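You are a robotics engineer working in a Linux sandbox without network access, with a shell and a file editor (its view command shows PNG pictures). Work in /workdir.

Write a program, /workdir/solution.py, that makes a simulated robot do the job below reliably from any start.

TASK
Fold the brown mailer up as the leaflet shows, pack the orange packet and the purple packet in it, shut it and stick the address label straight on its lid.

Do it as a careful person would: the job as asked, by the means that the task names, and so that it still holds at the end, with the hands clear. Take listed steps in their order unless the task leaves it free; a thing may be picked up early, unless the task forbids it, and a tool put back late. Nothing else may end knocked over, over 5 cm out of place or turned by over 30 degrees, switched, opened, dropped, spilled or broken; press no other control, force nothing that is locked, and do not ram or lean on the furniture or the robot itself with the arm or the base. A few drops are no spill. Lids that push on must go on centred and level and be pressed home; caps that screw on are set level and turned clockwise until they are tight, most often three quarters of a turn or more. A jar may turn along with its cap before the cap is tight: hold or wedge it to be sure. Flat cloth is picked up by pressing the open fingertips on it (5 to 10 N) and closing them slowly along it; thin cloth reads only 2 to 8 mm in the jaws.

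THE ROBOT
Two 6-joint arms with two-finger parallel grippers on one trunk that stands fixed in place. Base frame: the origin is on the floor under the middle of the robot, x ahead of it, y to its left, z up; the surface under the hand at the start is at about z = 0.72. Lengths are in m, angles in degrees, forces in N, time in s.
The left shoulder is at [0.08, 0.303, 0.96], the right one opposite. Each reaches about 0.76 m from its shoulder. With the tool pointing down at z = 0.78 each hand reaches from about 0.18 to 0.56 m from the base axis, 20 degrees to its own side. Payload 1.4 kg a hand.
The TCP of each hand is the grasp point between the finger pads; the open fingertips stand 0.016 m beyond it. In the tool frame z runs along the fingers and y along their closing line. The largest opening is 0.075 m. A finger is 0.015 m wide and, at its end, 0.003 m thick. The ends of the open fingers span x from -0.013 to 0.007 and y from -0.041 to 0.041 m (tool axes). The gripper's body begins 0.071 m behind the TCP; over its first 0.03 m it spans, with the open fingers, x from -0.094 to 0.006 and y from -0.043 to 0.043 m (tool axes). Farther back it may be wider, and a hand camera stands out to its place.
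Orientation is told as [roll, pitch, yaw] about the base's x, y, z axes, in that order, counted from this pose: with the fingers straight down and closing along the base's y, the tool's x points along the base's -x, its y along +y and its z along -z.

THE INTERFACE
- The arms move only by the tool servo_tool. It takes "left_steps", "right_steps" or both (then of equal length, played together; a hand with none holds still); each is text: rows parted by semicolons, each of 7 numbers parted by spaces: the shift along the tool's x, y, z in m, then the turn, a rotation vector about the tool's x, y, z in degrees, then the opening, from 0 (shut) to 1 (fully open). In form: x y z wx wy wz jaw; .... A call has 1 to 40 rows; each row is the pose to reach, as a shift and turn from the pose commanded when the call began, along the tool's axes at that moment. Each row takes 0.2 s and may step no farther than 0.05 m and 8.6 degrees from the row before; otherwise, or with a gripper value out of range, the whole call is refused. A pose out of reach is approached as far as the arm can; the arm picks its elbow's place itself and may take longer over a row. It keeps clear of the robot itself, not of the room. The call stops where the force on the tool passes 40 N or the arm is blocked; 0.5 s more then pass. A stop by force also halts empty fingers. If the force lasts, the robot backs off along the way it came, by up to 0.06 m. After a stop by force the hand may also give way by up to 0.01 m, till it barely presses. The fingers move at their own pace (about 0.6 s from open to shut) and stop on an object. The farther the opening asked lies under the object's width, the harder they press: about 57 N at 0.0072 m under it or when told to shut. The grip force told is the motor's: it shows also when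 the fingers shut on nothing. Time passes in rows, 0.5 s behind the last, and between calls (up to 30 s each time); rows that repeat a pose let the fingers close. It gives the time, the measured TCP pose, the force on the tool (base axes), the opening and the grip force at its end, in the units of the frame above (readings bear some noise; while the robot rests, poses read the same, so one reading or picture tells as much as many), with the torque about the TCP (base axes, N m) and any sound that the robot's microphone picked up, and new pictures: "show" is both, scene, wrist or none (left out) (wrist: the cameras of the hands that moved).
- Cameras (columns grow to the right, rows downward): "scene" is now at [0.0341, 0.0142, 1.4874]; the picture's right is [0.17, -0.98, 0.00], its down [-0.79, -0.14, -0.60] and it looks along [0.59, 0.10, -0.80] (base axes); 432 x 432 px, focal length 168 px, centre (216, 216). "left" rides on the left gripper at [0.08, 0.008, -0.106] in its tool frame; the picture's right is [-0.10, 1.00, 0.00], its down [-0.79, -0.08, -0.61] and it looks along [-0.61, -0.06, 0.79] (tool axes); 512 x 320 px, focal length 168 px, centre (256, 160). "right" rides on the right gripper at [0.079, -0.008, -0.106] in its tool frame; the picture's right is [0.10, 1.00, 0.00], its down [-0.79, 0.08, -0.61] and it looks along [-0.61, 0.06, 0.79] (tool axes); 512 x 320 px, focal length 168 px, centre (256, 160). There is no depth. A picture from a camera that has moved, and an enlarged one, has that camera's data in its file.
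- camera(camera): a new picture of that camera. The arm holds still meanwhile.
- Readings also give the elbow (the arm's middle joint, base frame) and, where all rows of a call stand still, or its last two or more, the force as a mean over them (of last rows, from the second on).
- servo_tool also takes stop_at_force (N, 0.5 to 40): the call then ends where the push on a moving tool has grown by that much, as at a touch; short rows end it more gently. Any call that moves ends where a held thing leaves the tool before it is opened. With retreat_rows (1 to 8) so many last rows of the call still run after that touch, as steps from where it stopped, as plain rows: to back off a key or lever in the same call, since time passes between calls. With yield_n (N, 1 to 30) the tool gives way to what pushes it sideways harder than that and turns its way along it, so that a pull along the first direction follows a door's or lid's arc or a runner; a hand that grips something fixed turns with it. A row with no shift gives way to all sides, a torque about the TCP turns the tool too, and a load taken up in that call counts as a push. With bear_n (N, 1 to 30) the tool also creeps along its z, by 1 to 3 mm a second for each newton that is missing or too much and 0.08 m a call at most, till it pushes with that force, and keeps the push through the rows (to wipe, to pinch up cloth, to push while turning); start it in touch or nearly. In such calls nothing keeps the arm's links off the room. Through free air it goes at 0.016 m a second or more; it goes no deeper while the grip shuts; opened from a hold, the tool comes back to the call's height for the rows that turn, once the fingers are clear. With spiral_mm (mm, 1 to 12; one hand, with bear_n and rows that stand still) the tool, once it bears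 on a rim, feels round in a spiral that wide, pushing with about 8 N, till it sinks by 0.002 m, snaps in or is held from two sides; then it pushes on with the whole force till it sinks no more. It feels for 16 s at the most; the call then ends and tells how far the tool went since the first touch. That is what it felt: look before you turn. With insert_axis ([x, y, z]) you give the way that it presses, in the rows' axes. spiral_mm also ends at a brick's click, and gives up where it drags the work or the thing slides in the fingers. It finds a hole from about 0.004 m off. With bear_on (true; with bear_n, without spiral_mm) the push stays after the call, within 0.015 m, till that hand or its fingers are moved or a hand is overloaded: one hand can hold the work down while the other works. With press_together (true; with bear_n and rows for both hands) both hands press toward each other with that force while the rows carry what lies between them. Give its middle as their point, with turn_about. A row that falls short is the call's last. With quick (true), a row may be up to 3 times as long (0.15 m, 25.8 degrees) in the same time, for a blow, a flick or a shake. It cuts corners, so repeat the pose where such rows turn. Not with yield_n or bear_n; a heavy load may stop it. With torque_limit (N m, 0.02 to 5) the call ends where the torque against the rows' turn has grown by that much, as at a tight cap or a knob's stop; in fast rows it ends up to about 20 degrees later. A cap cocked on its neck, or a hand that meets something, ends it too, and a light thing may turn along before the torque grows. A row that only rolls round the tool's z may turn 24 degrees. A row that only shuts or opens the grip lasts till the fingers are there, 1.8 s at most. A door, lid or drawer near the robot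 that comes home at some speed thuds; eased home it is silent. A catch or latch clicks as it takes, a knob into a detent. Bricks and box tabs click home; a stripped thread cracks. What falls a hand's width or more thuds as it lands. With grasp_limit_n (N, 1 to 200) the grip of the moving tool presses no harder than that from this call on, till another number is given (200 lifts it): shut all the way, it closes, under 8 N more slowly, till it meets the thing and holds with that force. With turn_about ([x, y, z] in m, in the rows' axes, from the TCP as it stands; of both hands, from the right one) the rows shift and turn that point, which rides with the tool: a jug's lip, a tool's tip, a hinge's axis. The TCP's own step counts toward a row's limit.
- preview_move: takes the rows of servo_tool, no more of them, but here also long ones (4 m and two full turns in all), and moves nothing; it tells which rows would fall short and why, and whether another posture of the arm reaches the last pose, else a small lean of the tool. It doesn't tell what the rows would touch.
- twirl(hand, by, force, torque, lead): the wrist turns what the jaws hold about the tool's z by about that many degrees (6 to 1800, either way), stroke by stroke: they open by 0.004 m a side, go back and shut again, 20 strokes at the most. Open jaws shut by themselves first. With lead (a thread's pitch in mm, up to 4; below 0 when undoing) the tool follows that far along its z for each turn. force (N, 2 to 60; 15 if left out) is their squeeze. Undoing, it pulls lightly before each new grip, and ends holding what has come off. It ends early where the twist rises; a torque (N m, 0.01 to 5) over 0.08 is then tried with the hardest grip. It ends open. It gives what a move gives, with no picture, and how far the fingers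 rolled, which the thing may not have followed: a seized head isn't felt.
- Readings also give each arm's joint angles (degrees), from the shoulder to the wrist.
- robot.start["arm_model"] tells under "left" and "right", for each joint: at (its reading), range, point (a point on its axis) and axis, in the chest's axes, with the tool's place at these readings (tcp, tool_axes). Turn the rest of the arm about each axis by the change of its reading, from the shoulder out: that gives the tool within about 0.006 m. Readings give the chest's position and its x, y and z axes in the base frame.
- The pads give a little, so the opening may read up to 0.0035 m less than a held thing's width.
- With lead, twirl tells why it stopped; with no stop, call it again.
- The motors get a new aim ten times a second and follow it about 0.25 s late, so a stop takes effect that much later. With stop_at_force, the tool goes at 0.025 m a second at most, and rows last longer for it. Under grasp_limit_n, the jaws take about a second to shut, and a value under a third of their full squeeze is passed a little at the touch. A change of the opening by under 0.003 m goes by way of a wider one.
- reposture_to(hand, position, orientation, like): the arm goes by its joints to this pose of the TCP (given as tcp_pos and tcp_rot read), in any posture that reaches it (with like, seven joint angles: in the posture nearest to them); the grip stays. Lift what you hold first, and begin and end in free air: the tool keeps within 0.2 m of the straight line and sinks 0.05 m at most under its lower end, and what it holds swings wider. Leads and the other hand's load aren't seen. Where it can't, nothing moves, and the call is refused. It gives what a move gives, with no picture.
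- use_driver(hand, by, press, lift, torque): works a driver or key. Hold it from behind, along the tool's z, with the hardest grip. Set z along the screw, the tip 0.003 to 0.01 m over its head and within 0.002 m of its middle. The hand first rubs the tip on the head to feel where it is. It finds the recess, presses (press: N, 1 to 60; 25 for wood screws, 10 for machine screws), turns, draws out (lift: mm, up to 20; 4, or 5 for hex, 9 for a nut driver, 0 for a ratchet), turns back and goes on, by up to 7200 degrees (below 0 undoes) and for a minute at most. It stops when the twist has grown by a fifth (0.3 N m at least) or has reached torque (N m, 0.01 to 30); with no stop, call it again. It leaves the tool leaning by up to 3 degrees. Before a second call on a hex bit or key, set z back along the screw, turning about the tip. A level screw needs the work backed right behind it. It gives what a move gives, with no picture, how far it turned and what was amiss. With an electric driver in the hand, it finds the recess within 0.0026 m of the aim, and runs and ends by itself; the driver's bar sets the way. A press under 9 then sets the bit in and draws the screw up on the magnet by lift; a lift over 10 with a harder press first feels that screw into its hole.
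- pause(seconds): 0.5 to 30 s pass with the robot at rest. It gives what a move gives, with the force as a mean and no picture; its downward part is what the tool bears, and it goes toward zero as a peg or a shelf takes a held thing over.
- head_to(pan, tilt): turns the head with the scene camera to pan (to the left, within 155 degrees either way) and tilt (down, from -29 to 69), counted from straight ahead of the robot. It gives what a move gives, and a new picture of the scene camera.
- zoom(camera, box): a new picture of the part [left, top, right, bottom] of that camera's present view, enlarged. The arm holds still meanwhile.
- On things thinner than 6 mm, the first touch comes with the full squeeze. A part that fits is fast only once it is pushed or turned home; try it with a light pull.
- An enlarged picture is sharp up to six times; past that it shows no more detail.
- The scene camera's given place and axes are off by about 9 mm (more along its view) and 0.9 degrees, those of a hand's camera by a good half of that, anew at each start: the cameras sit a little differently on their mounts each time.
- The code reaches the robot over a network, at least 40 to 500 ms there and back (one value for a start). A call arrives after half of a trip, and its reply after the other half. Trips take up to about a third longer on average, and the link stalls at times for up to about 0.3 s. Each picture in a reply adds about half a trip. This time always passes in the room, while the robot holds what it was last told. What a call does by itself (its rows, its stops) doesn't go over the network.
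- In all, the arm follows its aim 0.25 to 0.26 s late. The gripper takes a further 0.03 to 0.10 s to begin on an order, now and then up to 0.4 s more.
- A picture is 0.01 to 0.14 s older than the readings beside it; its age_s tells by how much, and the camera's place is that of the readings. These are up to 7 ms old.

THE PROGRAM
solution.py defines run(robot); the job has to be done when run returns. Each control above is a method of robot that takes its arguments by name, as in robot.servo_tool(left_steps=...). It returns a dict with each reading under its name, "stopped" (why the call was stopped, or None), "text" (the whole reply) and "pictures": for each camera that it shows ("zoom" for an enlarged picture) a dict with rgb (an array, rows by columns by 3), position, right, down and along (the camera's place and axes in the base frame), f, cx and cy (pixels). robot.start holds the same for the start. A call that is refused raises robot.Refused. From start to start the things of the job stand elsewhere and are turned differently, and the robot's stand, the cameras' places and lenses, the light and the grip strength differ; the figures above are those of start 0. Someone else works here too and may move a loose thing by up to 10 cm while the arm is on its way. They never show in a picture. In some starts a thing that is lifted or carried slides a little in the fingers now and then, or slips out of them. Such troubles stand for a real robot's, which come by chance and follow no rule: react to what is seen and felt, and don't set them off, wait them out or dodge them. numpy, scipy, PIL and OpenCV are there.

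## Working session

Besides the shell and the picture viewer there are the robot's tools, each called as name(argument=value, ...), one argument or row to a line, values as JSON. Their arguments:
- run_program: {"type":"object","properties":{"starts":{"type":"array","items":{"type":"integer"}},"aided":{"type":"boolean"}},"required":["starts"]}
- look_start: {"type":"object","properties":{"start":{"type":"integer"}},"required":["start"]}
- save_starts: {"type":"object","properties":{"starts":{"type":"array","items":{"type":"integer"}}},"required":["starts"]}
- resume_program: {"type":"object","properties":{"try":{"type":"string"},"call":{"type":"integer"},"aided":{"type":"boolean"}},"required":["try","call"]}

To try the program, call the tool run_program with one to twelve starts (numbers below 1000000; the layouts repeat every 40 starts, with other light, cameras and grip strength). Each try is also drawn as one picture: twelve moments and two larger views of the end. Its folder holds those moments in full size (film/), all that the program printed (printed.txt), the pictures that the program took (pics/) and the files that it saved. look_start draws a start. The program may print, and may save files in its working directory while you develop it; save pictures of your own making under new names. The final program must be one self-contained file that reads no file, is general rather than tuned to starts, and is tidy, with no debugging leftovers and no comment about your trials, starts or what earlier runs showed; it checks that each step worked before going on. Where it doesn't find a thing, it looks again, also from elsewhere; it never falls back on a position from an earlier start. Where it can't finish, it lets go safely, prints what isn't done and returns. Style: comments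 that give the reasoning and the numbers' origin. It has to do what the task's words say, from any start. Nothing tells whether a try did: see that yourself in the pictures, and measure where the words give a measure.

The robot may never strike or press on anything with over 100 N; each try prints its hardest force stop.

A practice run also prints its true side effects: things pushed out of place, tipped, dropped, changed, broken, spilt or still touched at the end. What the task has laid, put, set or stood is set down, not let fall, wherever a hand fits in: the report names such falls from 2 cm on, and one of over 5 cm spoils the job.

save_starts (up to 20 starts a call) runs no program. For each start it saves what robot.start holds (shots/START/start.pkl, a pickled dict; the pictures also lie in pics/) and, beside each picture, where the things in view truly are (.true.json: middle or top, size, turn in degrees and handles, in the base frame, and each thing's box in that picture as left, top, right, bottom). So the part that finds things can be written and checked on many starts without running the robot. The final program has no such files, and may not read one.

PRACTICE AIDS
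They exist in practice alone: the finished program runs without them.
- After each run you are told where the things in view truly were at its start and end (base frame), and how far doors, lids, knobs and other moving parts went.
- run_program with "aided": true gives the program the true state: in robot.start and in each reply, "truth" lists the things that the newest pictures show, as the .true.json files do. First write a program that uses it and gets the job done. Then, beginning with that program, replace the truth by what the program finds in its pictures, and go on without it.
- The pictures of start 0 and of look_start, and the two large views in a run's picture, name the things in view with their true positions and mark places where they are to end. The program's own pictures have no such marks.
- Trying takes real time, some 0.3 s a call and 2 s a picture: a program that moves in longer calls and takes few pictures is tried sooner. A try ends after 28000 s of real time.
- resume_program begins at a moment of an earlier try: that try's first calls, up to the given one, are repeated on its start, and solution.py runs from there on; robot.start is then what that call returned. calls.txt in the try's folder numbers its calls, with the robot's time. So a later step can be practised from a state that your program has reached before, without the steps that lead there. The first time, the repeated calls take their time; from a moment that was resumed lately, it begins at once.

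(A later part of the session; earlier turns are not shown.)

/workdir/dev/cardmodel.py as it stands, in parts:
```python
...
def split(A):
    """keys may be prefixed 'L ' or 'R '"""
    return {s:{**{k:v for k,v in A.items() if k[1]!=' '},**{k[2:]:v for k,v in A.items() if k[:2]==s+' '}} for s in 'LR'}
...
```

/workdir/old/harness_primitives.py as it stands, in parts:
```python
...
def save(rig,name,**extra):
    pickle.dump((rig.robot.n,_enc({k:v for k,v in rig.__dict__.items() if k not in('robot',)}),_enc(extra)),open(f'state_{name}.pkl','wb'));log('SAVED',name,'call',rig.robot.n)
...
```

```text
truly, at the start (base frame, m): brown mailer middle [0.436, 0.087, 0.721], turned -118.0 degrees; orange packet middle [0.392, 0.325, 0.728], turned 73.0 degrees; brown mailer inside top [0.44, 0.085, 0.723], turned -118.0 degrees; purple packet middle [0.534, 0.403, 0.728], turned 55.0 degrees; address label middle [0.558, -0.336, 0.795], turned -88.0 degrees; brown mailer left front ear middle [0.414, 0.215, 0.721], turned to -0.0 degrees (shut 90.0, open 0.0); brown mailer front wall middle [0.366, 0.124, 0.721], turned to 0.0 degrees (shut 90.0, open 0.0); brown mailer left outer wall middle [0.488, 0.186, 0.721], turned to -0.0 degrees (shut 90.0, open 0.0); brown mailer left wall top middle [0.502, 0.213, 0.721], turned to 0.0 degrees (shut 90.0, open 0.0); brown mailer left inner wall middle [0.516, 0.24, 0.721], turned to 0.0 degrees (shut 90.0, open 0.0); brown mailer right inner wall middle [0.356, -0.065, 0.721], turned to 0.0 degrees (shut 90.0, open 0.0); brown mailer right front ear middle [0.319, 0.033, 0.721], turned to -0.0 degrees (shut 90.0, open 0.0); brown mailer right wall top middle [0.37, -0.038, 0.721], turned to 0.0 degrees (shut 90.0, open 0.0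); brown mailer right outer wall middle [0.385, -0.011, 0.721], turned to -0.0 degrees (shut 90.0, open 0.0); brown mailer left back ear middle [0.553, 0.142, 0.721], turned to 0.0 degrees (shut 90.0, open 0.0); brown mailer back wall middle [0.507, 0.05, 0.721], turned to -0.0 degrees (shut 90.0, open 0.0)
truly, at the end (base frame, m): brown mailer middle [0.393, -0.025, 0.721], turned -69.0 degrees; purple packet middle [0.394, -0.027, 0.747], turned -70.0 degrees; address label middle [0.401, -0.041, 0.776], turned -69.0 degrees; pin cap middle [0.38, 0.585, 0.738], turned -47.0 degrees; die spring middle [0.36, -0.634, 0.73], turned -90.0 degrees; axle cap middle [0.445, 0.584, 0.742], turned 81.0 degrees; wooden hub middle [0.39, 0.665, 0.746], turned -118.0 degrees; die spring middle [0.36, -0.686, 0.73], turned -90.0 degrees; side guide middle [0.45, -0.61, 0.728], turned -90.0 degrees; bobbin cradle middle [0.465, 0.63, 0.73], turned -90.0 degrees; side guide middle [0.45, -0.66, 0.728], turned -90.0 degrees; die spring middle [0.36, -0.738, 0.73], turned -90.0 degrees; paper bobbin middle [0.52, 0.66, 0.777], turned -118.0 degrees; pressure bar middle [0.455, -0.72, 0.726], turned -90.0 degrees; die spring middle [0.36, -0.79, 0.73], turned -90.0 degrees; feed block middle [0.555, -0.625, 0.738], turned -90.0 degrees
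truly, parts that move: brown mailer left front ear turns from 90 (shut) to 0 (open) degrees: -0 at the start, -31.4 to 160.2 on the way, 89.4 at the end; brown mailer front wall turns from 90 (shut) to 0 (open) degrees: 0 at the start, 0 to 147.7 on the way, 87.6 at the end; brown mailer left outer wall turns from 90 (shut) to 0 (open) degrees: -0 at the start, -0 to 91 on the way, 89.5 at the end; brown mailer left wall top turns from 90 (shut) to 0 (open) degrees: 0 at the start, -0.6 to 98.4 on the way, 80.7 at the end; brown mailer left inner wall turns from 90 (shut) to 0 (open) degrees: 0 at the start, -2.8 to 100.5 on the way, 98.5 at the end; brown mailer right inner wall turns from 90 (shut) to 0 (open) degrees: 0 at the start, -3 to 99.5 on the way, 94.5 at the end; brown mailer right front ear turns from 90 (shut) to 0 (open) degrees: -0 at the start, -31.4 to 152.8 on the way, 89.4 at the end; brown mailer right wall top turns from 90 (shut) to 0 (open) degrees: 0 at the start, -0.7 to 98.4 on the way, 84.8 at the end

start 811: the program ran to its end; ended at 1186 s after 515 calls; force stops 0; side effects: none; picture: runs/153_start811/film.png
truly, at the start (base frame, m): brown mailer middle [0.381, 0.195, 0.721], turned -105.0 degrees; orange packet middle [0.262, 0.349, 0.728], turned -152.0 degrees; brown mailer inside top [0.385, 0.194, 0.723], turned -105.0 degrees; purple packet middle [0.554, 0.339, 0.728], turned 84.0 degrees; address label middle [0.343, -0.269, 0.795], turned -105.0 degrees; brown mailer right inner wall middle [0.336, 0.029, 0.721], turned to 0.0 degrees (shut 90.0, open 0.0); brown mailer right wall top middle [0.344, 0.058, 0.721], turned to 0.0 degrees (shut 90.0, open 0.0); brown mailer right outer wall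 middle [0.352, 0.088, 0.721], turned to -0.0 degrees (shut 90.0, open 0.0); brown mailer right front ear middle [0.278, 0.116, 0.721], turned to -0.0 degrees (shut 90.0, open 0.0); brown mailer right back ear middle [0.43, 0.075, 0.721], turned to 0.0 degrees (shut 90.0, open 0.0); brown mailer left front ear middle [0.332, 0.315, 0.721], turned to -0.0 degrees (shut 90.0, open 0.0); brown mailer front wall middle [0.304, 0.216, 0.721], turned to 0.0 degrees (shut 90.0, open 0.0); brown mailer right lid wing middle [0.511, 0.065, 0.721], turned to 0.0 degrees (shut 90.0, open 0.0); brown mailer left outer wall middle [0.41, 0.302, 0.721], turned to -0.0 degrees (shut 90.0, open 0.0); brown mailer back wall middle [0.458, 0.174, 0.721], turned to -0.0 degrees (shut 90.0, open 0.0); brown mailer left wall top middle [0.418, 0.332, 0.721], turned to 0.0 degrees (shut 90.0, open 0.0)
truly, at the end (base frame, m): brown mailer middle [0.411, -0.011, 0.721], turned -64.0 degrees; purple packet middle [0.407, -0.017, 0.747], turned -64.0 degrees; address label middle [0.42, -0.029, 0.776], turned -64.0 degrees; die spring middle [0.26, -0.584, 0.73], turned -90.0 degrees; side guide middle [0.35, -0.56, 0.728], turned -90.0 degrees; pin cap middle [0.28, 0.635, 0.738], turned -47.0 degrees; label feeder middle [0.389, -0.281, 0.757], turned -105.0 degrees; die spring middle [0.26, -0.636, 0.73], turned -90.0 degrees; side guide middle [0.35, -0.61, 0.728], turned -90.0 degrees; axle cap middle [0.345, 0.634, 0.742], turned 81.0 degrees; feed block middle [0.455, -0.575, 0.738], turned -90.0 degrees; die spring middle [0.26, -0.688, 0.73], turned -90.0 degrees; pressure bar middle [0.355, -0.67, 0.726], turned -90.0 degrees; wooden hub middle [0.29, 0.715, 0.746], turned -118.0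 degrees; bobbin cradle middle [0.365, 0.68, 0.73], turned -90.0 degrees; paper bobbin middle [0.42, 0.71, 0.777], turned -118.0 degrees
truly, parts that move: brown mailer right inner wall turns from 90 (shut) to 0 (open) degrees: 0 at the start, -3.2 to 100.1 on the way, 95.5 at the end; brown mailer right wall top turns from 90 (shut) to 0 (open) degrees: 0 at the start, -0.6 to 92.7 on the way, 83.7 at the end; brown mailer right outer wall turns from 90 (shut) to 0 (open) degrees: -0 at the start, -0.3 to 90.5 on the way, 89.5 at the end; brown mailer right front ear turns from 90 (shut) to 0 (open) degrees: -0 at the start, -40.4 to 152.9 on the way, 89.4 at the end; brown mailer right back ear turns from 90 (shut) to 0 (open) degrees: 0 at the start, -12.5 to 153.4 on the way, 89.5 at the end; brown mailer left front ear turns from 90 (shut) to 0 (open) degrees: -0 at the start, -40.4 to 158.9 on the way, 89.4 at the end; brown mailer front wall turns from 90 (shut) to 0 (open) degrees: 0 at the start, 0 to 149.7 on the way, 87.7 at the end; brown mailer right lid wing turns from 90 (shut) to 0 (open) degrees: 0 at the start, 0 to 160.7 on the way, 89 at the end

start 856: the program ran to its end; ended at 1207 s after 487 calls; force stops 1, the hardest at 40 N; side effects: none; picture: runs/153_start856/film.png
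truly, at the start (base frame, m): brown mailer middle [0.436, 0.038, 0.721], turned -109.0 degrees; orange packet middle [0.446, 0.305, 0.728], turned -179.0 degrees; brown mailer inside top [0.439, 0.036, 0.723], turned -109.0 degrees; purple packet middle [0.652, 0.266, 0.728], turned -162.0 degrees; address label middle [0.491, -0.339, 0.795], turned -67.0 degrees; brown mailer right inner wall middle [0.379, -0.125, 0.721], turned to 0.0 degrees (shut 90.0, open 0.0); brown mailer right wall top middle [0.389, -0.096, 0.721], turned to 0.0 degrees (shut 90.0, open 0.0); brown mailer right front ear middle [0.327, -0.033, 0.721], turned to -0.0 degrees (shut 90.0, open 0.0); brown mailer right outer wall middle [0.399, -0.067, 0.721], turned to -0.0 degrees (shut 90.0, open 0.0); brown mailer left front ear middle [0.396, 0.161, 0.721], turned to -0.0 degrees (shut 90.0, open 0.0); brown mailer right back ear middle [0.476, -0.085, 0.721], turned to 0.0 degrees (shut 90.0, open 0.0); brown mailer front wall middle [0.361, 0.064, 0.721], turned to 0.0 degrees (shut 90.0, open 0.0); brown mailer left outer wall middle [0.472, 0.142, 0.721], turned to -0.0 degrees (shut 90.0, open 0.0); brown mailer left wall top middle [0.483, 0.171, 0.721], turned to 0.0 degrees (shut 90.0, open 0.0); brown mailer left inner wall middle [0.493, 0.2, 0.721], turned to 0.0 degrees (shut 90.0, open 0.0); brown mailer back wall middle [0.511, 0.011, 0.721], turned to -0.0 degrees (shut 90.0, open 0.0)
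truly, at the end (base frame, m): brown mailer middle [0.413, -0.031, 0.721], turned -65.0 degrees; purple packet middle [0.412, -0.036, 0.747], turned 114.0 degrees; address label middle [0.422, -0.048, 0.776], turned -66.0 degrees; pin cap middle [0.38, 0.535, 0.738], turned -47.0 degrees; axle cap middle [0.445, 0.534, 0.742], turned 81.0 degrees; wooden hub middle [0.39, 0.615, 0.746], turned -118.0 degrees; bobbin cradle middle [0.465, 0.58, 0.73], turned -90.0 degrees; die spring middle [0.36, -0.684, 0.73], turned -90.0 degrees; paper bobbin middle [0.52, 0.61, 0.777], turned -118.0 degrees; side guide middle [0.45, -0.66, 0.728], turned -90.0 degrees; die spring middle [0.36, -0.736, 0.73], turned -90.0 degrees; label feeder middle [0.535, -0.321, 0.757], turned -67.0 degrees; side guide middle [0.45, -0.71, 0.728], turned -90.0 degrees; die spring middle [0.36, -0.788, 0.73], turned -90.0 degrees; feed block middle [0.555, -0.675, 0.738], turned -90.0 degrees; brown mailer right front ear middle [0.418, -0.116, 0.748], turned to 89.4 degrees (shut 90.0, open 0.0)
truly, parts that move: brown mailer right inner wall turns from 90 (shut) to 0 (open) degrees: 0 at the start, -2.8 to 99 on the way, 97 at the end; brown mailer right wall top turns from 90 (shut) to 0 (open) degrees: 0 at the start, -0.6 to 99 on the way, 82.2 at the end; brown mailer right front ear turns from 90 (shut) to 0 (open) degrees: -0 at the start, -34.2 to 151.1 on the way, 89.4 at the end; brown mailer right outer wall turns from 90 (shut) to 0 (open) degrees: -0 at the start, -0.7 to 90.5 on the way, 89.5 at the end; brown mailer left front ear turns from 90 (shut) to 0 (open) degrees: -0 at the start, -34.2 to 161.7 on the way, 89.4 at the end; brown mailer right back ear turns from 90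 (shut) to 0 (open) degrees: 0 at the start, -27 to 154.1 on the way, 89.4 at the end; brown mailer front wall turns from 90 (shut) to 0 (open) degrees: 0 at the start, 0 to 148.3 on the way, 88.2 at the end; brown mailer left outer wall turns from 90 (shut) to 0 (open) degrees: -0 at the start, -0.1 to 91.3 on the way, 89.5 at the end
```

```bash
cd /workdir && for d in runs/153_start*; do echo "$d: [$(cat $d/printed.txt)]"; done; ls runs/153_start414 runs/153_start414/film; python - <<'E'
from PIL import Image
import glob
print(Image.open('runs/153_start414/film.png').size)
for f in sorted(glob.glob('runs/153_start414/film/*')): print(f, Image.open(f).size)
E
```

```text
runs/153_start414: []
runs/153_start455: []
runs/153_start498: []
runs/153_start521: []
runs/153_start562: []
runs/153_start603: []
runs/153_start644: []
runs/153_start685: []
runs/153_start727: []
runs/153_start768: []
runs/153_start811: []
runs/153_start856: []
runs/153_start414:
calls.txt
film
film.png
pics
printed.txt
solution.py

runs/153_start414/film:
00_0s.png
01_32s.png
02_65s.png
03_116s.png
04_162s.png
05_245s.png
06_343s.png
07_474s.png
08_621s.png
09_777s.png
10_912s.png
11_1021s.png
(1280, 1000)
runs/153_start414/film/00_0s.png (640, 400)
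runs/153_start414/film/01_32s.png (640, 400)
runs/153_start414/film/02_65s.png (640, 400)
runs/153_start414/film/03_116s.png (640, 400)
runs/153_start414/film/04_162s.png (640, 400)
runs/153_start414/film/05_245s.png (640, 400)
runs/153_start414/film/06_343s.png (640, 400)
runs/153_start414/film/07_474s.png (640, 400)
runs/153_start414/film/08_621s.png (640, 400)
runs/153_start414/film/09_777s.png (640, 400)
runs/153_start414/film/10_912s.png (640, 400)
runs/153_start414/film/11_1021s.png (640, 400)
```

View /workdir/runs/153_start414/film.png

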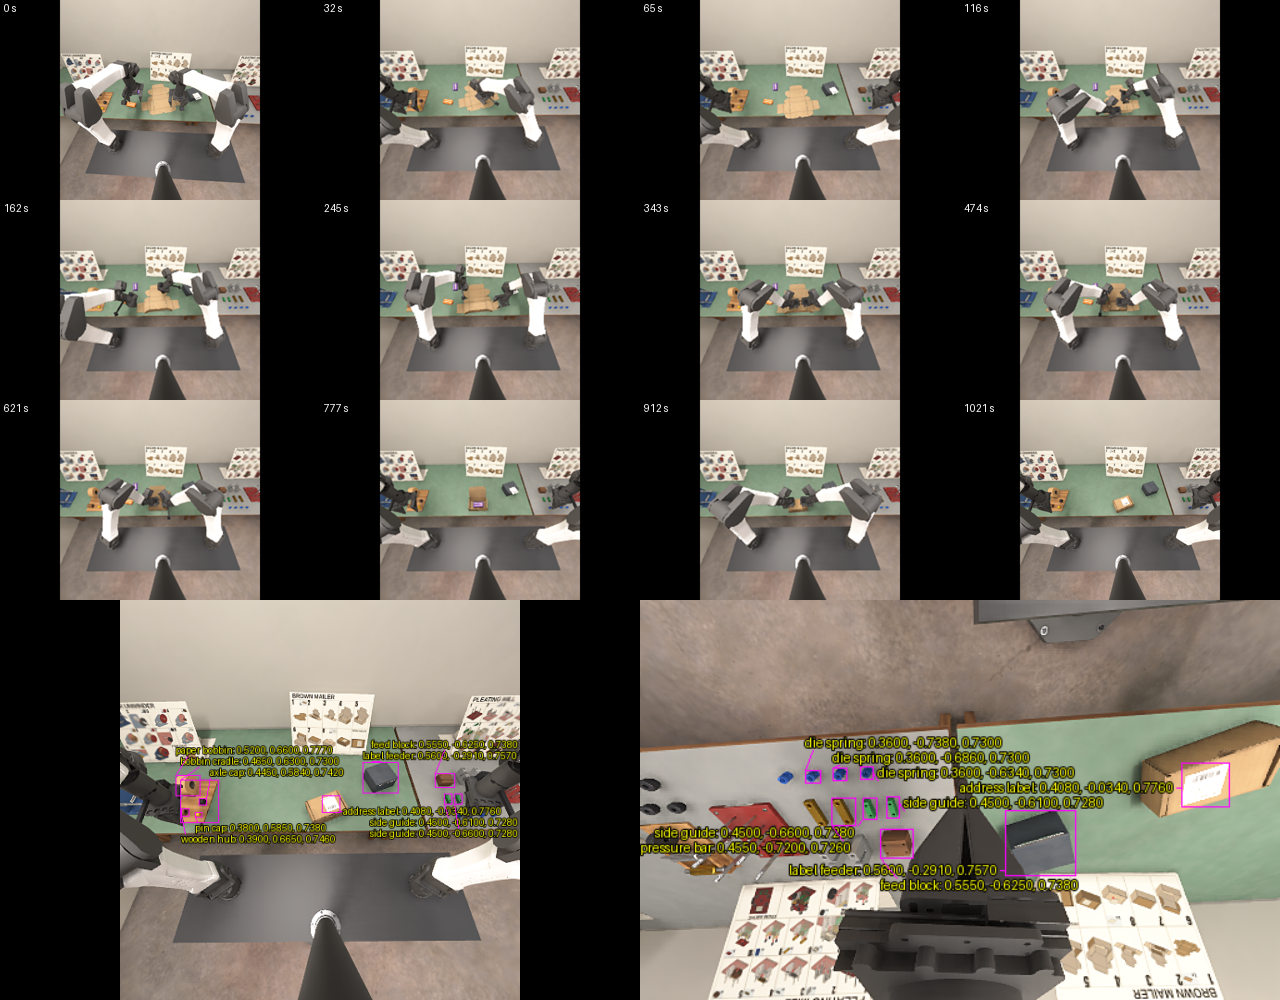

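```bash
cd /workdir && ls runs/153_start414/pics | tail -30; python - <<'E'
from PIL import Image, ImageDraw
import glob
ds=sorted(glob.glob('runs/153_start*'))
W=400
m=Image.new('RGB',(4*W,3*W))
for i,d in enumerate(ds):
    z=sorted(glob.glob(d+'/pics/*zoom*.png'))
    im=Image.open(z[-1]).convert('RGB'); im.thumbnail((W,W))
    ImageDraw.Draw(im).text((4,4),d[-3:]+' '+z[-1].split('/')[-1],fill=(255,0,0))
    m.paste(im,(i%4*W,i//4*W))
m.save('/tmp/ends.png')
E
```

```text
463_zoom.json
463_zoom.png
466_zoom.json
466_zoom.png
467_zoom.json
467_zoom.png
468_zoom.json
468_zoom.png
481_zoom.json
481_zoom.png
483_zoom.json
483_zoom.png
485_right.json
485_right.png
492_zoom.json
492_zoom.png
493_zoom.json
493_zoom.png
512_zoom.json
512_zoom.png
513_zoom.json
513_zoom.png
515_zoom.json
515_zoom.png
519_zoom.json
519_zoom.png
525_zoom.json
525_zoom.png
526_zoom.json
526_zoom.png
```

View /tmp/ends.png

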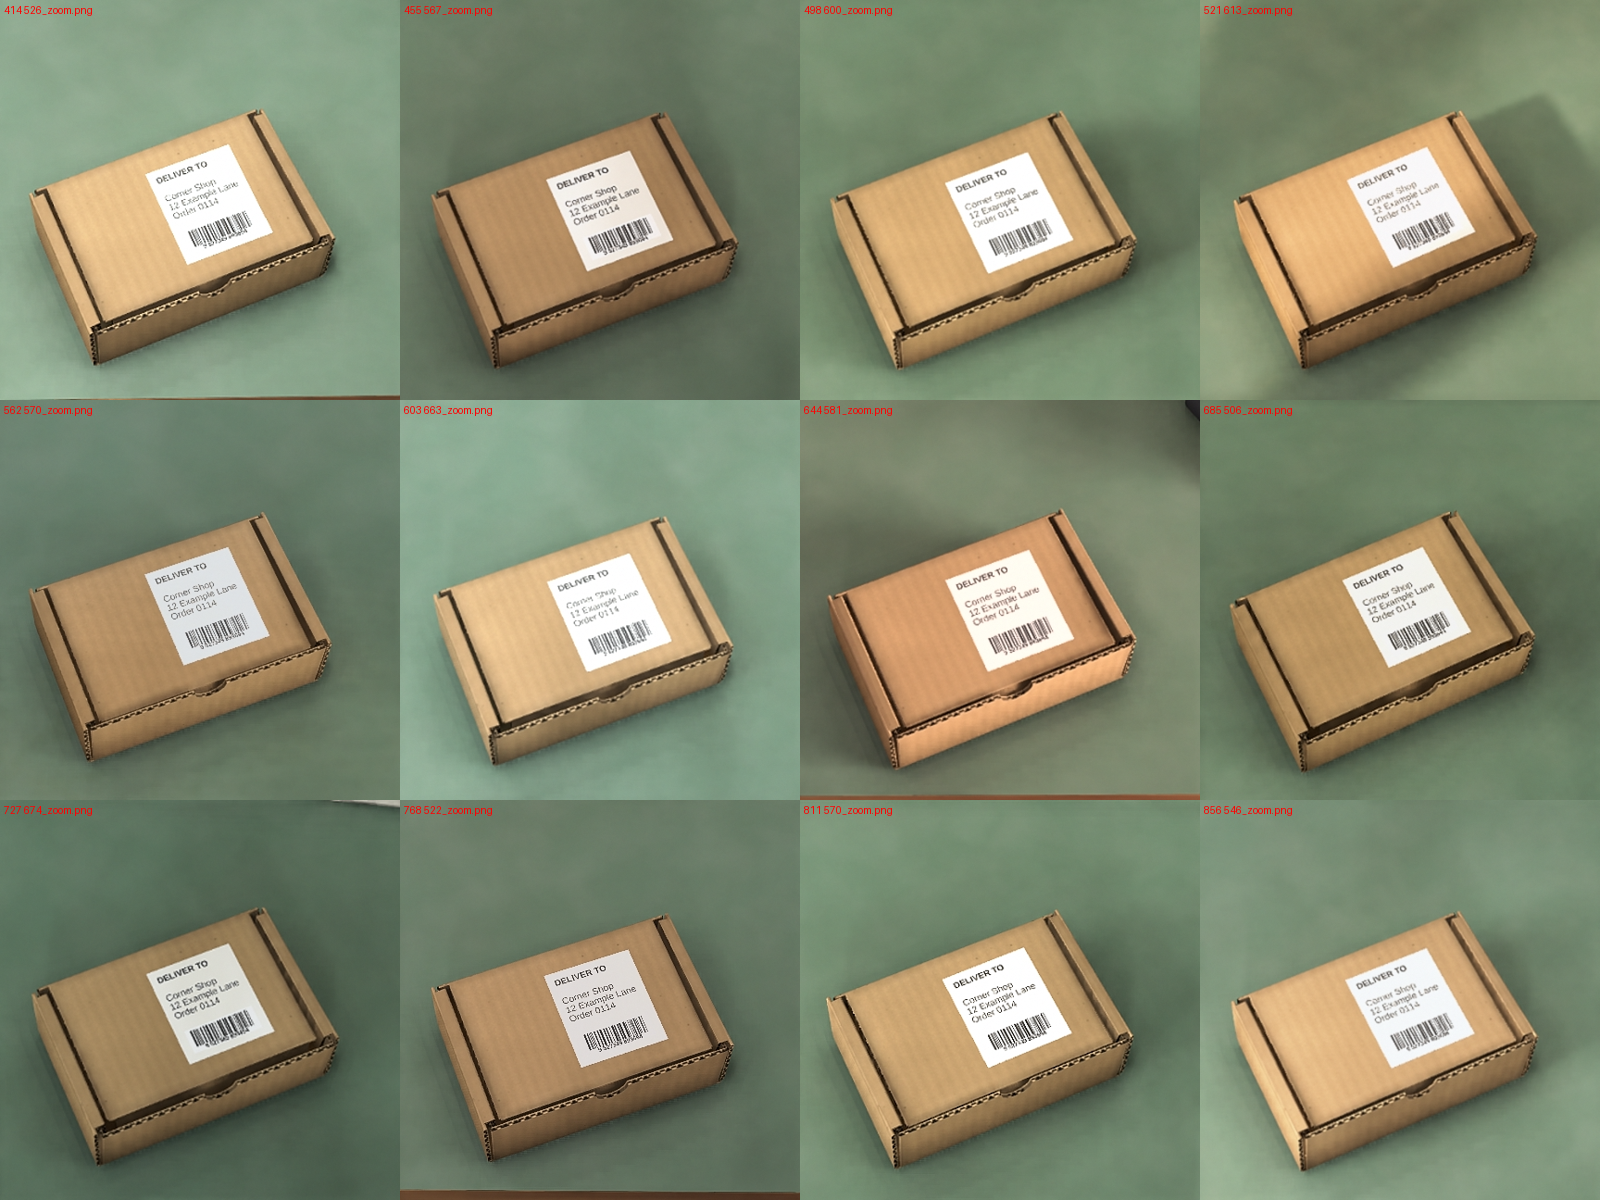

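```bash
cd /workdir && head -5 runs/153_start414/calls.txt | cut -c1-220; grep -h -i -o -E "stopped[^;]{0,70}" runs/153_start*/calls.txt | sort | uniq -c | sort -rn | head; python - <<'E'
from PIL import Image, ImageDraw
import glob, numpy as np, cv2
ds=sorted(glob.glob('runs/153_start*'))
W=260
m=Image.new('RGB',(6*W,4*W))
for i,d in enumerate(ds):
    z=sorted(glob.glob(d+'/pics/*zoom*.png'))
    z=z[len(z)//2:]
    sc=[]
    for f in z:
        a=np.array(Image.open(f).convert('RGB')); h=cv2.cvtColor(a,cv2.COLOR_RGB2HSV).astype(int)
        n=a.shape[0]; h=h[n//5:4*n//5+40,n//5:4*n//5]
        card=((h[...,0]<25)&(h[...,1]>70)).mean()
        pur=((h[...,0]>120)&(h[...,0]<165)&(h[...,1]>60)).mean()
        sc.append((card,pur))
    k=next(j for j,(c,p) in enumerate(sc) if c>.2 and p>.008)
    o=max(j for j in range(k) if sc[j][0]>.25)
    for c,j in enumerate((o,k)):
        im=Image.open(z[j]).convert('RGB'); im.thumbnail((W,W))
        ImageDraw.Draw(im).text((4,4),d[-3:]+' '+z[j].split('/')[-1],fill=(255,0,0))
        m.paste(im,((i%3*2+c)*W,i//3*W))
m.save('/tmp/packs.png')
E
```

```text
1 2.6 s servo_tool
2 3.7 s head_to
3 3.8 s zoom
4 4.2 s zoom
5 7.4 s servo_tool
```

View /tmp/packs.png

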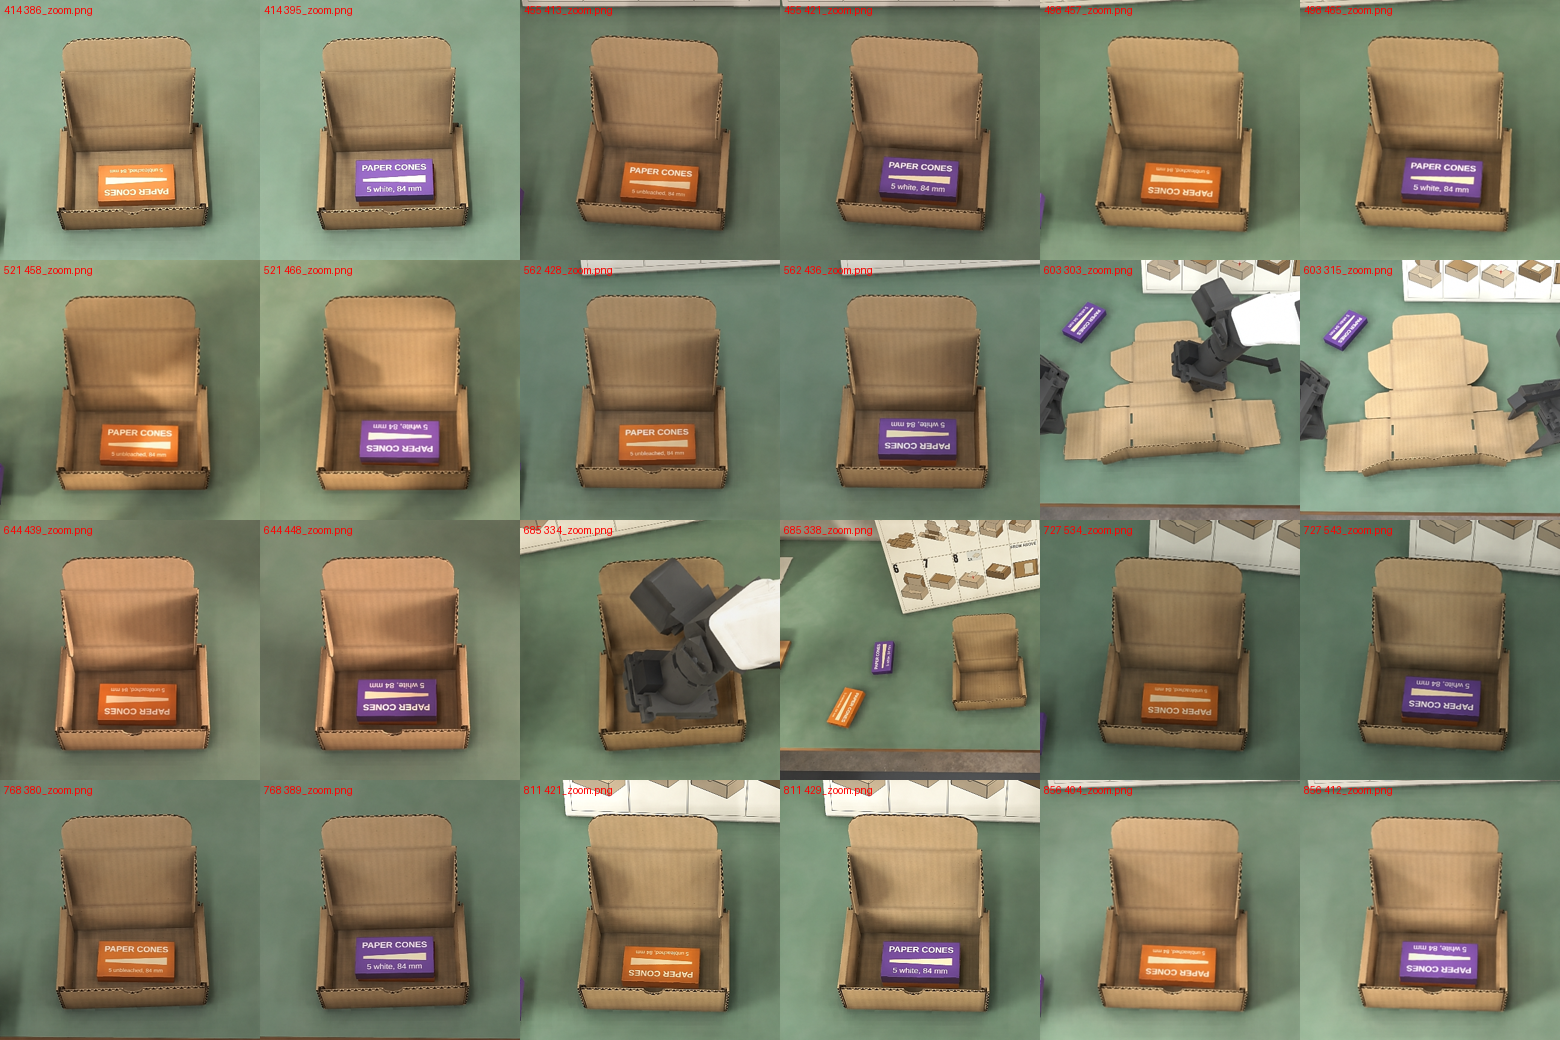

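```bash
cd /workdir && cat > dev/packs.py <<'E'
import sys, glob, numpy as np, cv2
from PIL import Image, ImageDraw
ds=[d for p in sys.argv[1:] for d in sorted(glob.glob('runs/'+p))]
W=260
m=Image.new('RGB',(6*W,(len(ds)+2)//3*W)); e=Image.new('RGB',(4*360,(len(ds)+3)//4*360))
for i,d in enumerate(ds):
    z=sorted(glob.glob(d+'/pics/*zoom*.png'))
    im=Image.open(z[-1]).convert('RGB'); im.thumbnail((360,360))
    ImageDraw.Draw(im).text((4,4),d.split('start')[1],fill=(255,0,0)); e.paste(im,(i%4*360,i//4*360))
    z=z[len(z)//2:]
    sc=[]
    for f in z:
        a=np.array(Image.open(f).convert('RGB')); H=cv2.cvtColor(a,cv2.COLOR_RGB2HSV).astype(int)
        n=a.shape[0]; h=H[n//5:4*n//5+40,n//5:4*n//5]
        card=((h[...,0]<25)&(h[...,1]>70)).mean()
        h=H[int(.6*n):int(.8*n),int(.4*n):int(.65*n)]
        sc.append((card,((h[...,0]>120)&(h[...,0]<165)&(h[...,1]>60)).mean()))
    try:
        k=next(j for j,(c,p) in enumerate(sc) if c>.4 and p>.25)
        o=max(j for j in range(k) if sc[j][0]>.4)
    except Exception: continue
    for c,j in enumerate((o,k)):
        im=Image.open(z[j]).convert('RGB'); im.thumbnail((W,W))
        ImageDraw.Draw(im).text((4,4),d.split('start')[1]+' '+z[j].split('/')[-1],fill=(255,0,0))
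        m.paste(im,((i%3*2+c)*W,i//3*W))
m.save('/tmp/packs.png'); e.save('/tmp/ends.png')
E
python dev/packs.py 153_start603 153_start685
```

```text
(no output)
```

View /tmp/packs.png

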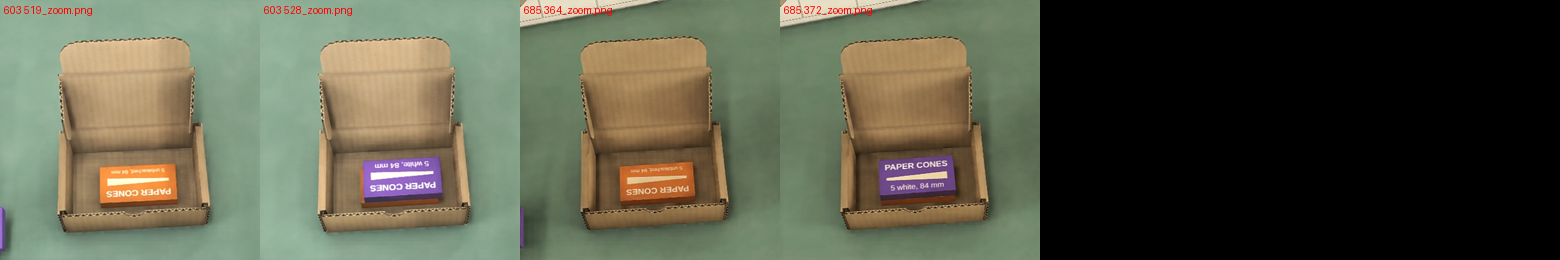

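run_program(
  starts=[2020,2061,2102,2143,2184,2225,2267,2309,2350,2393,2438,2479],
  aided=false,
)

```text
start 2020: the program ran to its end; ended at 1438 s after 566 calls; force stops 2, the hardest at 46 N; side effects: none; picture: runs/154_start2020/film.png
truly, at the start (base frame, m): brown mailer middle [0.439, -0.009, 0.721], turned -97.0 degrees; orange packet middle [0.381, 0.242, 0.728], turned -114.0 degrees; brown mailer inside top [0.443, -0.009, 0.723], turned -97.0 degrees; purple packet middle [0.612, 0.164, 0.728], turned -21.0 degrees; address label middle [0.555, -0.336, 0.795], turned -105.0 degrees; brown mailer left front ear middle [0.374, 0.103, 0.721], turned to -0.0 degrees (shut 90.0, open 0.0); brown mailer left wall top middle [0.456, 0.132, 0.721], turned to 0.0 degrees (shut 90.0, open 0.0); brown mailer left inner wall middle [0.46, 0.162, 0.721], turned to 0.0 degrees (shut 90.0, open 0.0); brown mailer left outer wall middle [0.453, 0.101, 0.721], turned to -0.0 degrees (shut 90.0, open 0.0); brown mailer front wall middle [0.36, 0.001, 0.721], turned to 0.0 degrees (shut 90.0, open 0.0); brown mailer left back ear middle [0.53, 0.083, 0.721], turned to 0.0 degrees (shut 90.0, open 0.0); brown mailer right front ear middle [0.349, -0.101, 0.721], turned to -0.0 degrees (shut 90.0, open 0.0); brown mailer right wall top middle [0.422, -0.15, 0.721], turned to 0.0 degrees (shut 90.0, open 0.0); brown mailer right inner wall middle [0.418, -0.18, 0.721], turned to 0.0 degrees (shut 90.0, open 0.0); brown mailer right outer wall middle [0.426, -0.119, 0.721], turned to -0.0 degrees (shut 90.0, open 0.0); brown mailer back wall middle [0.519, -0.019, 0.721], turned to -0.0 degrees (shut 90.0, open 0.0)
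truly, at the end (base frame, m): brown mailer middle [0.404, -0.008, 0.721], turned -63.0 degrees; purple packet middle [0.405, -0.012, 0.747], turned -64.0 degrees; address label middle [0.417, -0.024, 0.776], turned -64.0 degrees; pin cap middle [0.38, 0.585, 0.738], turned -47.0 degrees; die spring middle [0.36, -0.634, 0.73], turned -90.0 degrees; axle cap middle [0.445, 0.584, 0.742], turned 81.0 degrees; wooden hub middle [0.39, 0.665, 0.746], turned -118.0 degrees; side guide middle [0.45, -0.61, 0.728], turned -90.0 degrees; die spring middle [0.36, -0.686, 0.73], turned -90.0 degrees; side guide middle [0.45, -0.66, 0.728], turned -90.0 degrees; bobbin cradle middle [0.465, 0.63, 0.73], turned -90.0 degrees; die spring middle [0.36, -0.738, 0.73], turned -90.0 degrees; paper bobbin middle [0.52, 0.66, 0.777], turned -118.0 degrees; pressure bar middle [0.455, -0.72, 0.726], turned -90.0 degrees; feed block middle [0.555, -0.625, 0.738], turned -90.0 degrees; label feeder middle [0.602, -0.348, 0.757], turned -105.0 degrees
truly, parts that move: brown mailer left front ear turns from 90 (shut) to 0 (open) degrees: -0 at the start, -48.9 to 153.1 on the way, 89.5 at the end; brown mailer left wall top turns from 90 (shut) to 0 (open) degrees: 0 at the start, -0.6 to 99.1 on the way, 82.8 at the end; brown mailer left inner wall turns from 90 (shut) to 0 (open) degrees: 0 at the start, -5.9 to 109.4 on the way, 96.4 at the end; brown mailer left outer wall turns from 90 (shut) to 0 (open) degrees: -0 at the start, -0.6 to 90.5 on the way, 89.5 at the end; brown mailer front wall turns from 90 (shut) to 0 (open) degrees: 0 at the start, 0 to 152 on the way, 89.8 at the end; brown mailer left back ear turns from 90 (shut) to 0 (open) degrees: 0 at the start, -29.9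 to 149.9 on the way, 89.5 at the end; brown mailer right front ear turns from 90 (shut) to 0 (open) degrees: -0 at the start, -48.9 to 154.7 on the way, 89.5 at the end; brown mailer right wall top turns from 90 (shut) to 0 (open) degrees: 0 at the start, -0.3 to 98.9 on the way, 81.7 at the end

start 2061: the program ran to its end; ended at 1122 s after 480 calls; force stops 2, the hardest at 46 N; side effects: none; picture: runs/154_start2061/film.png
truly, at the start (base frame, m): brown mailer middle [0.485, 0.009, 0.721], turned -85.0 degrees; orange packet middle [0.417, 0.356, 0.728], turned 116.0 degrees; brown mailer inside top [0.489, 0.009, 0.723], turned -85.0 degrees; purple packet middle [0.666, 0.241, 0.728], turned -150.0 degrees; address label middle [0.463, -0.274, 0.795], turned -94.0 degrees; brown mailer left inner wall middle [0.47, 0.18, 0.721], turned to 0.0 degrees (shut 90.0, open 0.0); brown mailer left wall top middle [0.472, 0.15, 0.721], turned to 0.0 degrees (shut 90.0, open 0.0); brown mailer left front ear middle [0.398, 0.104, 0.721], turned to -0.0 degrees (shut 90.0, open 0.0); brown mailer left outer wall middle [0.475, 0.12, 0.721], turned to -0.0 degrees (shut 90.0, open 0.0); brown mailer left back ear middle [0.554, 0.119, 0.721], turned to 0.0 degrees (shut 90.0, open 0.0); brown mailer front wall middle [0.406, 0.002, 0.721], turned to 0.0 degrees (shut 90.0, open 0.0); brown mailer right front ear middle [0.417, -0.101, 0.721], turned to -0.0 degrees (shut 90.0, open 0.0); brown mailer left lid wing middle [0.636, 0.115, 0.721], turned to 0.0 degrees (shut 90.0, open 0.0); brown mailer back wall middle [0.565, 0.016, 0.721], turned to -0.0 degrees (shut 90.0, open 0.0); brown mailer right outer wall middle [0.496, -0.101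, 0.721], turned to -0.0 degrees (shut 90.0, open 0.0); brown mailer lid middle [0.643, 0.024, 0.721], turned to -0.0 degrees (shut 90.0, open 0.0)
truly, at the end (base frame, m): brown mailer middle [0.393, -0.015, 0.721], turned -65.0 degrees; purple packet middle [0.393, -0.019, 0.747], turned 115.0 degrees; address label middle [0.403, -0.032, 0.776], turned -66.0 degrees; die spring middle [0.36, -0.584, 0.73], turned -90.0 degrees; die spring middle [0.36, -0.636, 0.73], turned -90.0 degrees; pin cap middle [0.38, 0.635, 0.738], turned -47.0 degrees; side guide middle [0.45, -0.56, 0.728], turned -90.0 degrees; die spring middle [0.36, -0.688, 0.73], turned -90.0 degrees; side guide middle [0.45, -0.61, 0.728], turned -90.0 degrees; axle cap middle [0.445, 0.634, 0.742], turned 81.0 degrees; pressure bar middle [0.455, -0.67, 0.726], turned -90.0 degrees; label feeder middle [0.511, -0.277, 0.757], turned -94.0 degrees; die spring middle [0.36, -0.74, 0.73], turned -90.0 degrees; bobbin cradle middle [0.465, 0.68, 0.73], turned -90.0 degrees; feed block middle [0.555, -0.575, 0.738], turned -90.0 degrees; pressure bar middle [0.455, -0.73, 0.726], turned -90.0 degrees
truly, parts that move: brown mailer left inner wall turns from 90 (shut) to 0 (open) degrees: 0 at the start, -5.8 to 109.5 on the way, 97.8 at the end; brown mailer left wall top turns from 90 (shut) to 0 (open) degrees: 0 at the start, -0.4 to 98.7 on the way, 81.4 at the end; brown mailer left front ear turns from 90 (shut) to 0 (open) degrees: -0 at the start, -29.3 to 152.8 on the way, 89.4 at the end; brown mailer left outer wall turns from 90 (shut) to 0 (open) degrees: -0 at the start, -0.1 to 90.6 on the way, 89.5 at the end; brown mailer left back ear turns from 90 (shut) to 0 (open) degrees: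 0 at the start, -22.2 to 151.8 on the way, 89.4 at the end; brown mailer front wall turns from 90 (shut) to 0 (open) degrees: 0 at the start, 0 to 147.2 on the way, 86 at the end; brown mailer right front ear turns from 90 (shut) to 0 (open) degrees: -0 at the start, -29.3 to 150.9 on the way, 89.4 at the end; brown mailer left lid wing turns from 90 (shut) to 0 (open) degrees: 0 at the start, 0 to 165.4 on the way, 97.5 at the end

start 2102: the program ran to its end; ended at 1095 s after 505 calls; force stops 1, the hardest at 41 N; side effects: none; picture: runs/154_start2102/film.png
truly, at the start (base frame, m): brown mailer middle [0.427, -0.106, 0.721], turned -19.0 degrees; orange packet middle [0.515, 0.342, 0.728], turned -21.0 degrees; brown mailer inside top [0.428, -0.102, 0.723], turned -19.0 degrees; purple packet middle [0.359, 0.213, 0.728], turned -128.0 degrees; address label middle [0.569, -0.327, 0.795], turned -63.0 degrees; brown mailer left front ear middle [0.304, -0.147, 0.721], turned to -0.0 degrees (shut 90.0, open 0.0); brown mailer left outer wall middle [0.322, -0.07, 0.721], turned to -0.0 degrees (shut 90.0, open 0.0); brown mailer left wall top middle [0.293, -0.06, 0.721], turned to 0.0 degrees (shut 90.0, open 0.0); brown mailer left inner wall middle [0.264, -0.05, 0.721], turned to 0.0 degrees (shut 90.0, open 0.0); brown mailer left lid wing middle [0.391, 0.074, 0.721], turned to 0.0 degrees (shut 90.0, open 0.0); brown mailer front wall middle [0.401, -0.181, 0.721], turned to 0.0 degrees (shut 90.0, open 0.0); brown mailer left back ear middle [0.355, 0.002, 0.721], turned to 0.0 degrees (shut 90.0, open 0.0); brown mailer back wall middle [0.453, -0.03, 0.721], turned to -0.0 degrees (shut 90.0, open 0.0); brown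 mailer lid middle [0.478, 0.044, 0.721], turned to -0.0 degrees (shut 90.0, open 0.0); brown mailer tuck flap middle [0.502, 0.115, 0.721], turned to -0.0 degrees (shut 90.0, open 0.0); brown mailer right front ear middle [0.499, -0.213, 0.721], turned to -0.0 degrees (shut 90.0, open 0.0)
truly, at the end (base frame, m): brown mailer middle [0.398, -0.028, 0.721], turned -65.0 degrees; purple packet middle [0.398, -0.031, 0.747], turned 114.0 degrees; address label middle [0.405, -0.045, 0.776], turned -67.0 degrees; axle cap middle [0.395, 0.534, 0.742], turned 81.0 degrees; wooden hub middle [0.34, 0.615, 0.746], turned -118.0 degrees; bobbin cradle middle [0.415, 0.58, 0.73], turned -90.0 degrees; paper bobbin middle [0.47, 0.61, 0.777], turned -118.0 degrees; die spring middle [0.31, -0.684, 0.73], turned -90.0 degrees; side guide middle [0.4, -0.66, 0.728], turned -90.0 degrees; die spring middle [0.31, -0.736, 0.73], turned -90.0 degrees; side guide middle [0.4, -0.71, 0.728], turned -90.0 degrees; feed block middle [0.505, -0.675, 0.738], turned -90.0 degrees; die spring middle [0.31, -0.788, 0.73], turned -90.0 degrees; pressure bar middle [0.405, -0.77, 0.726], turned -90.0 degrees; brown mailer right front ear middle [0.403, -0.114, 0.749], turned to 89.4 degrees (shut 90.0, open 0.0); brown mailer right wall top middle [0.431, -0.101, 0.777], turned to 84.4 degrees (shut 90.0, open 0.0)
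truly, parts that move: brown mailer left front ear turns from 90 (shut) to 0 (open) degrees: -0 at the start, -28.8 to 154.6 on the way, 89.4 at the end; brown mailer left outer wall turns from 90 (shut) to 0 (open) degrees: -0 at the start, -0 to 90.8 on the way, 89.5 at the end; brown mailer left wall top turns from 90 (shut) to 0 (open) degrees: 0 at the start, -0.3 to 98 on the way, 82.4 at the end; brown mailer left inner wall turns from 90 (shut) to 0 (open) degrees: 0 at the start, -3.1 to 99.6 on the way, 96.8 at the end; brown mailer left lid wing turns from 90 (shut) to 0 (open) degrees: 0 at the start, 0 to 165.2 on the way, 94.3 at the end; brown mailer front wall turns from 90 (shut) to 0 (open) degrees: 0 at the start, 0 to 147.1 on the way, 86.4 at the end; brown mailer left back ear turns from 90 (shut) to 0 (open) degrees: 0 at the start, -18.2 to 148.1 on the way, 89.4 at the end; brown mailer back wall turns from 90 (shut) to 0 (open) degrees: -0 at the start, -0.1 to 144.4 on the way, 88 at the end

start 2143: the program ran to its end; ended at 1123 s after 565 calls; force stops 1, the hardest at 46 N; side effects: none; picture: runs/154_start2143/film.png
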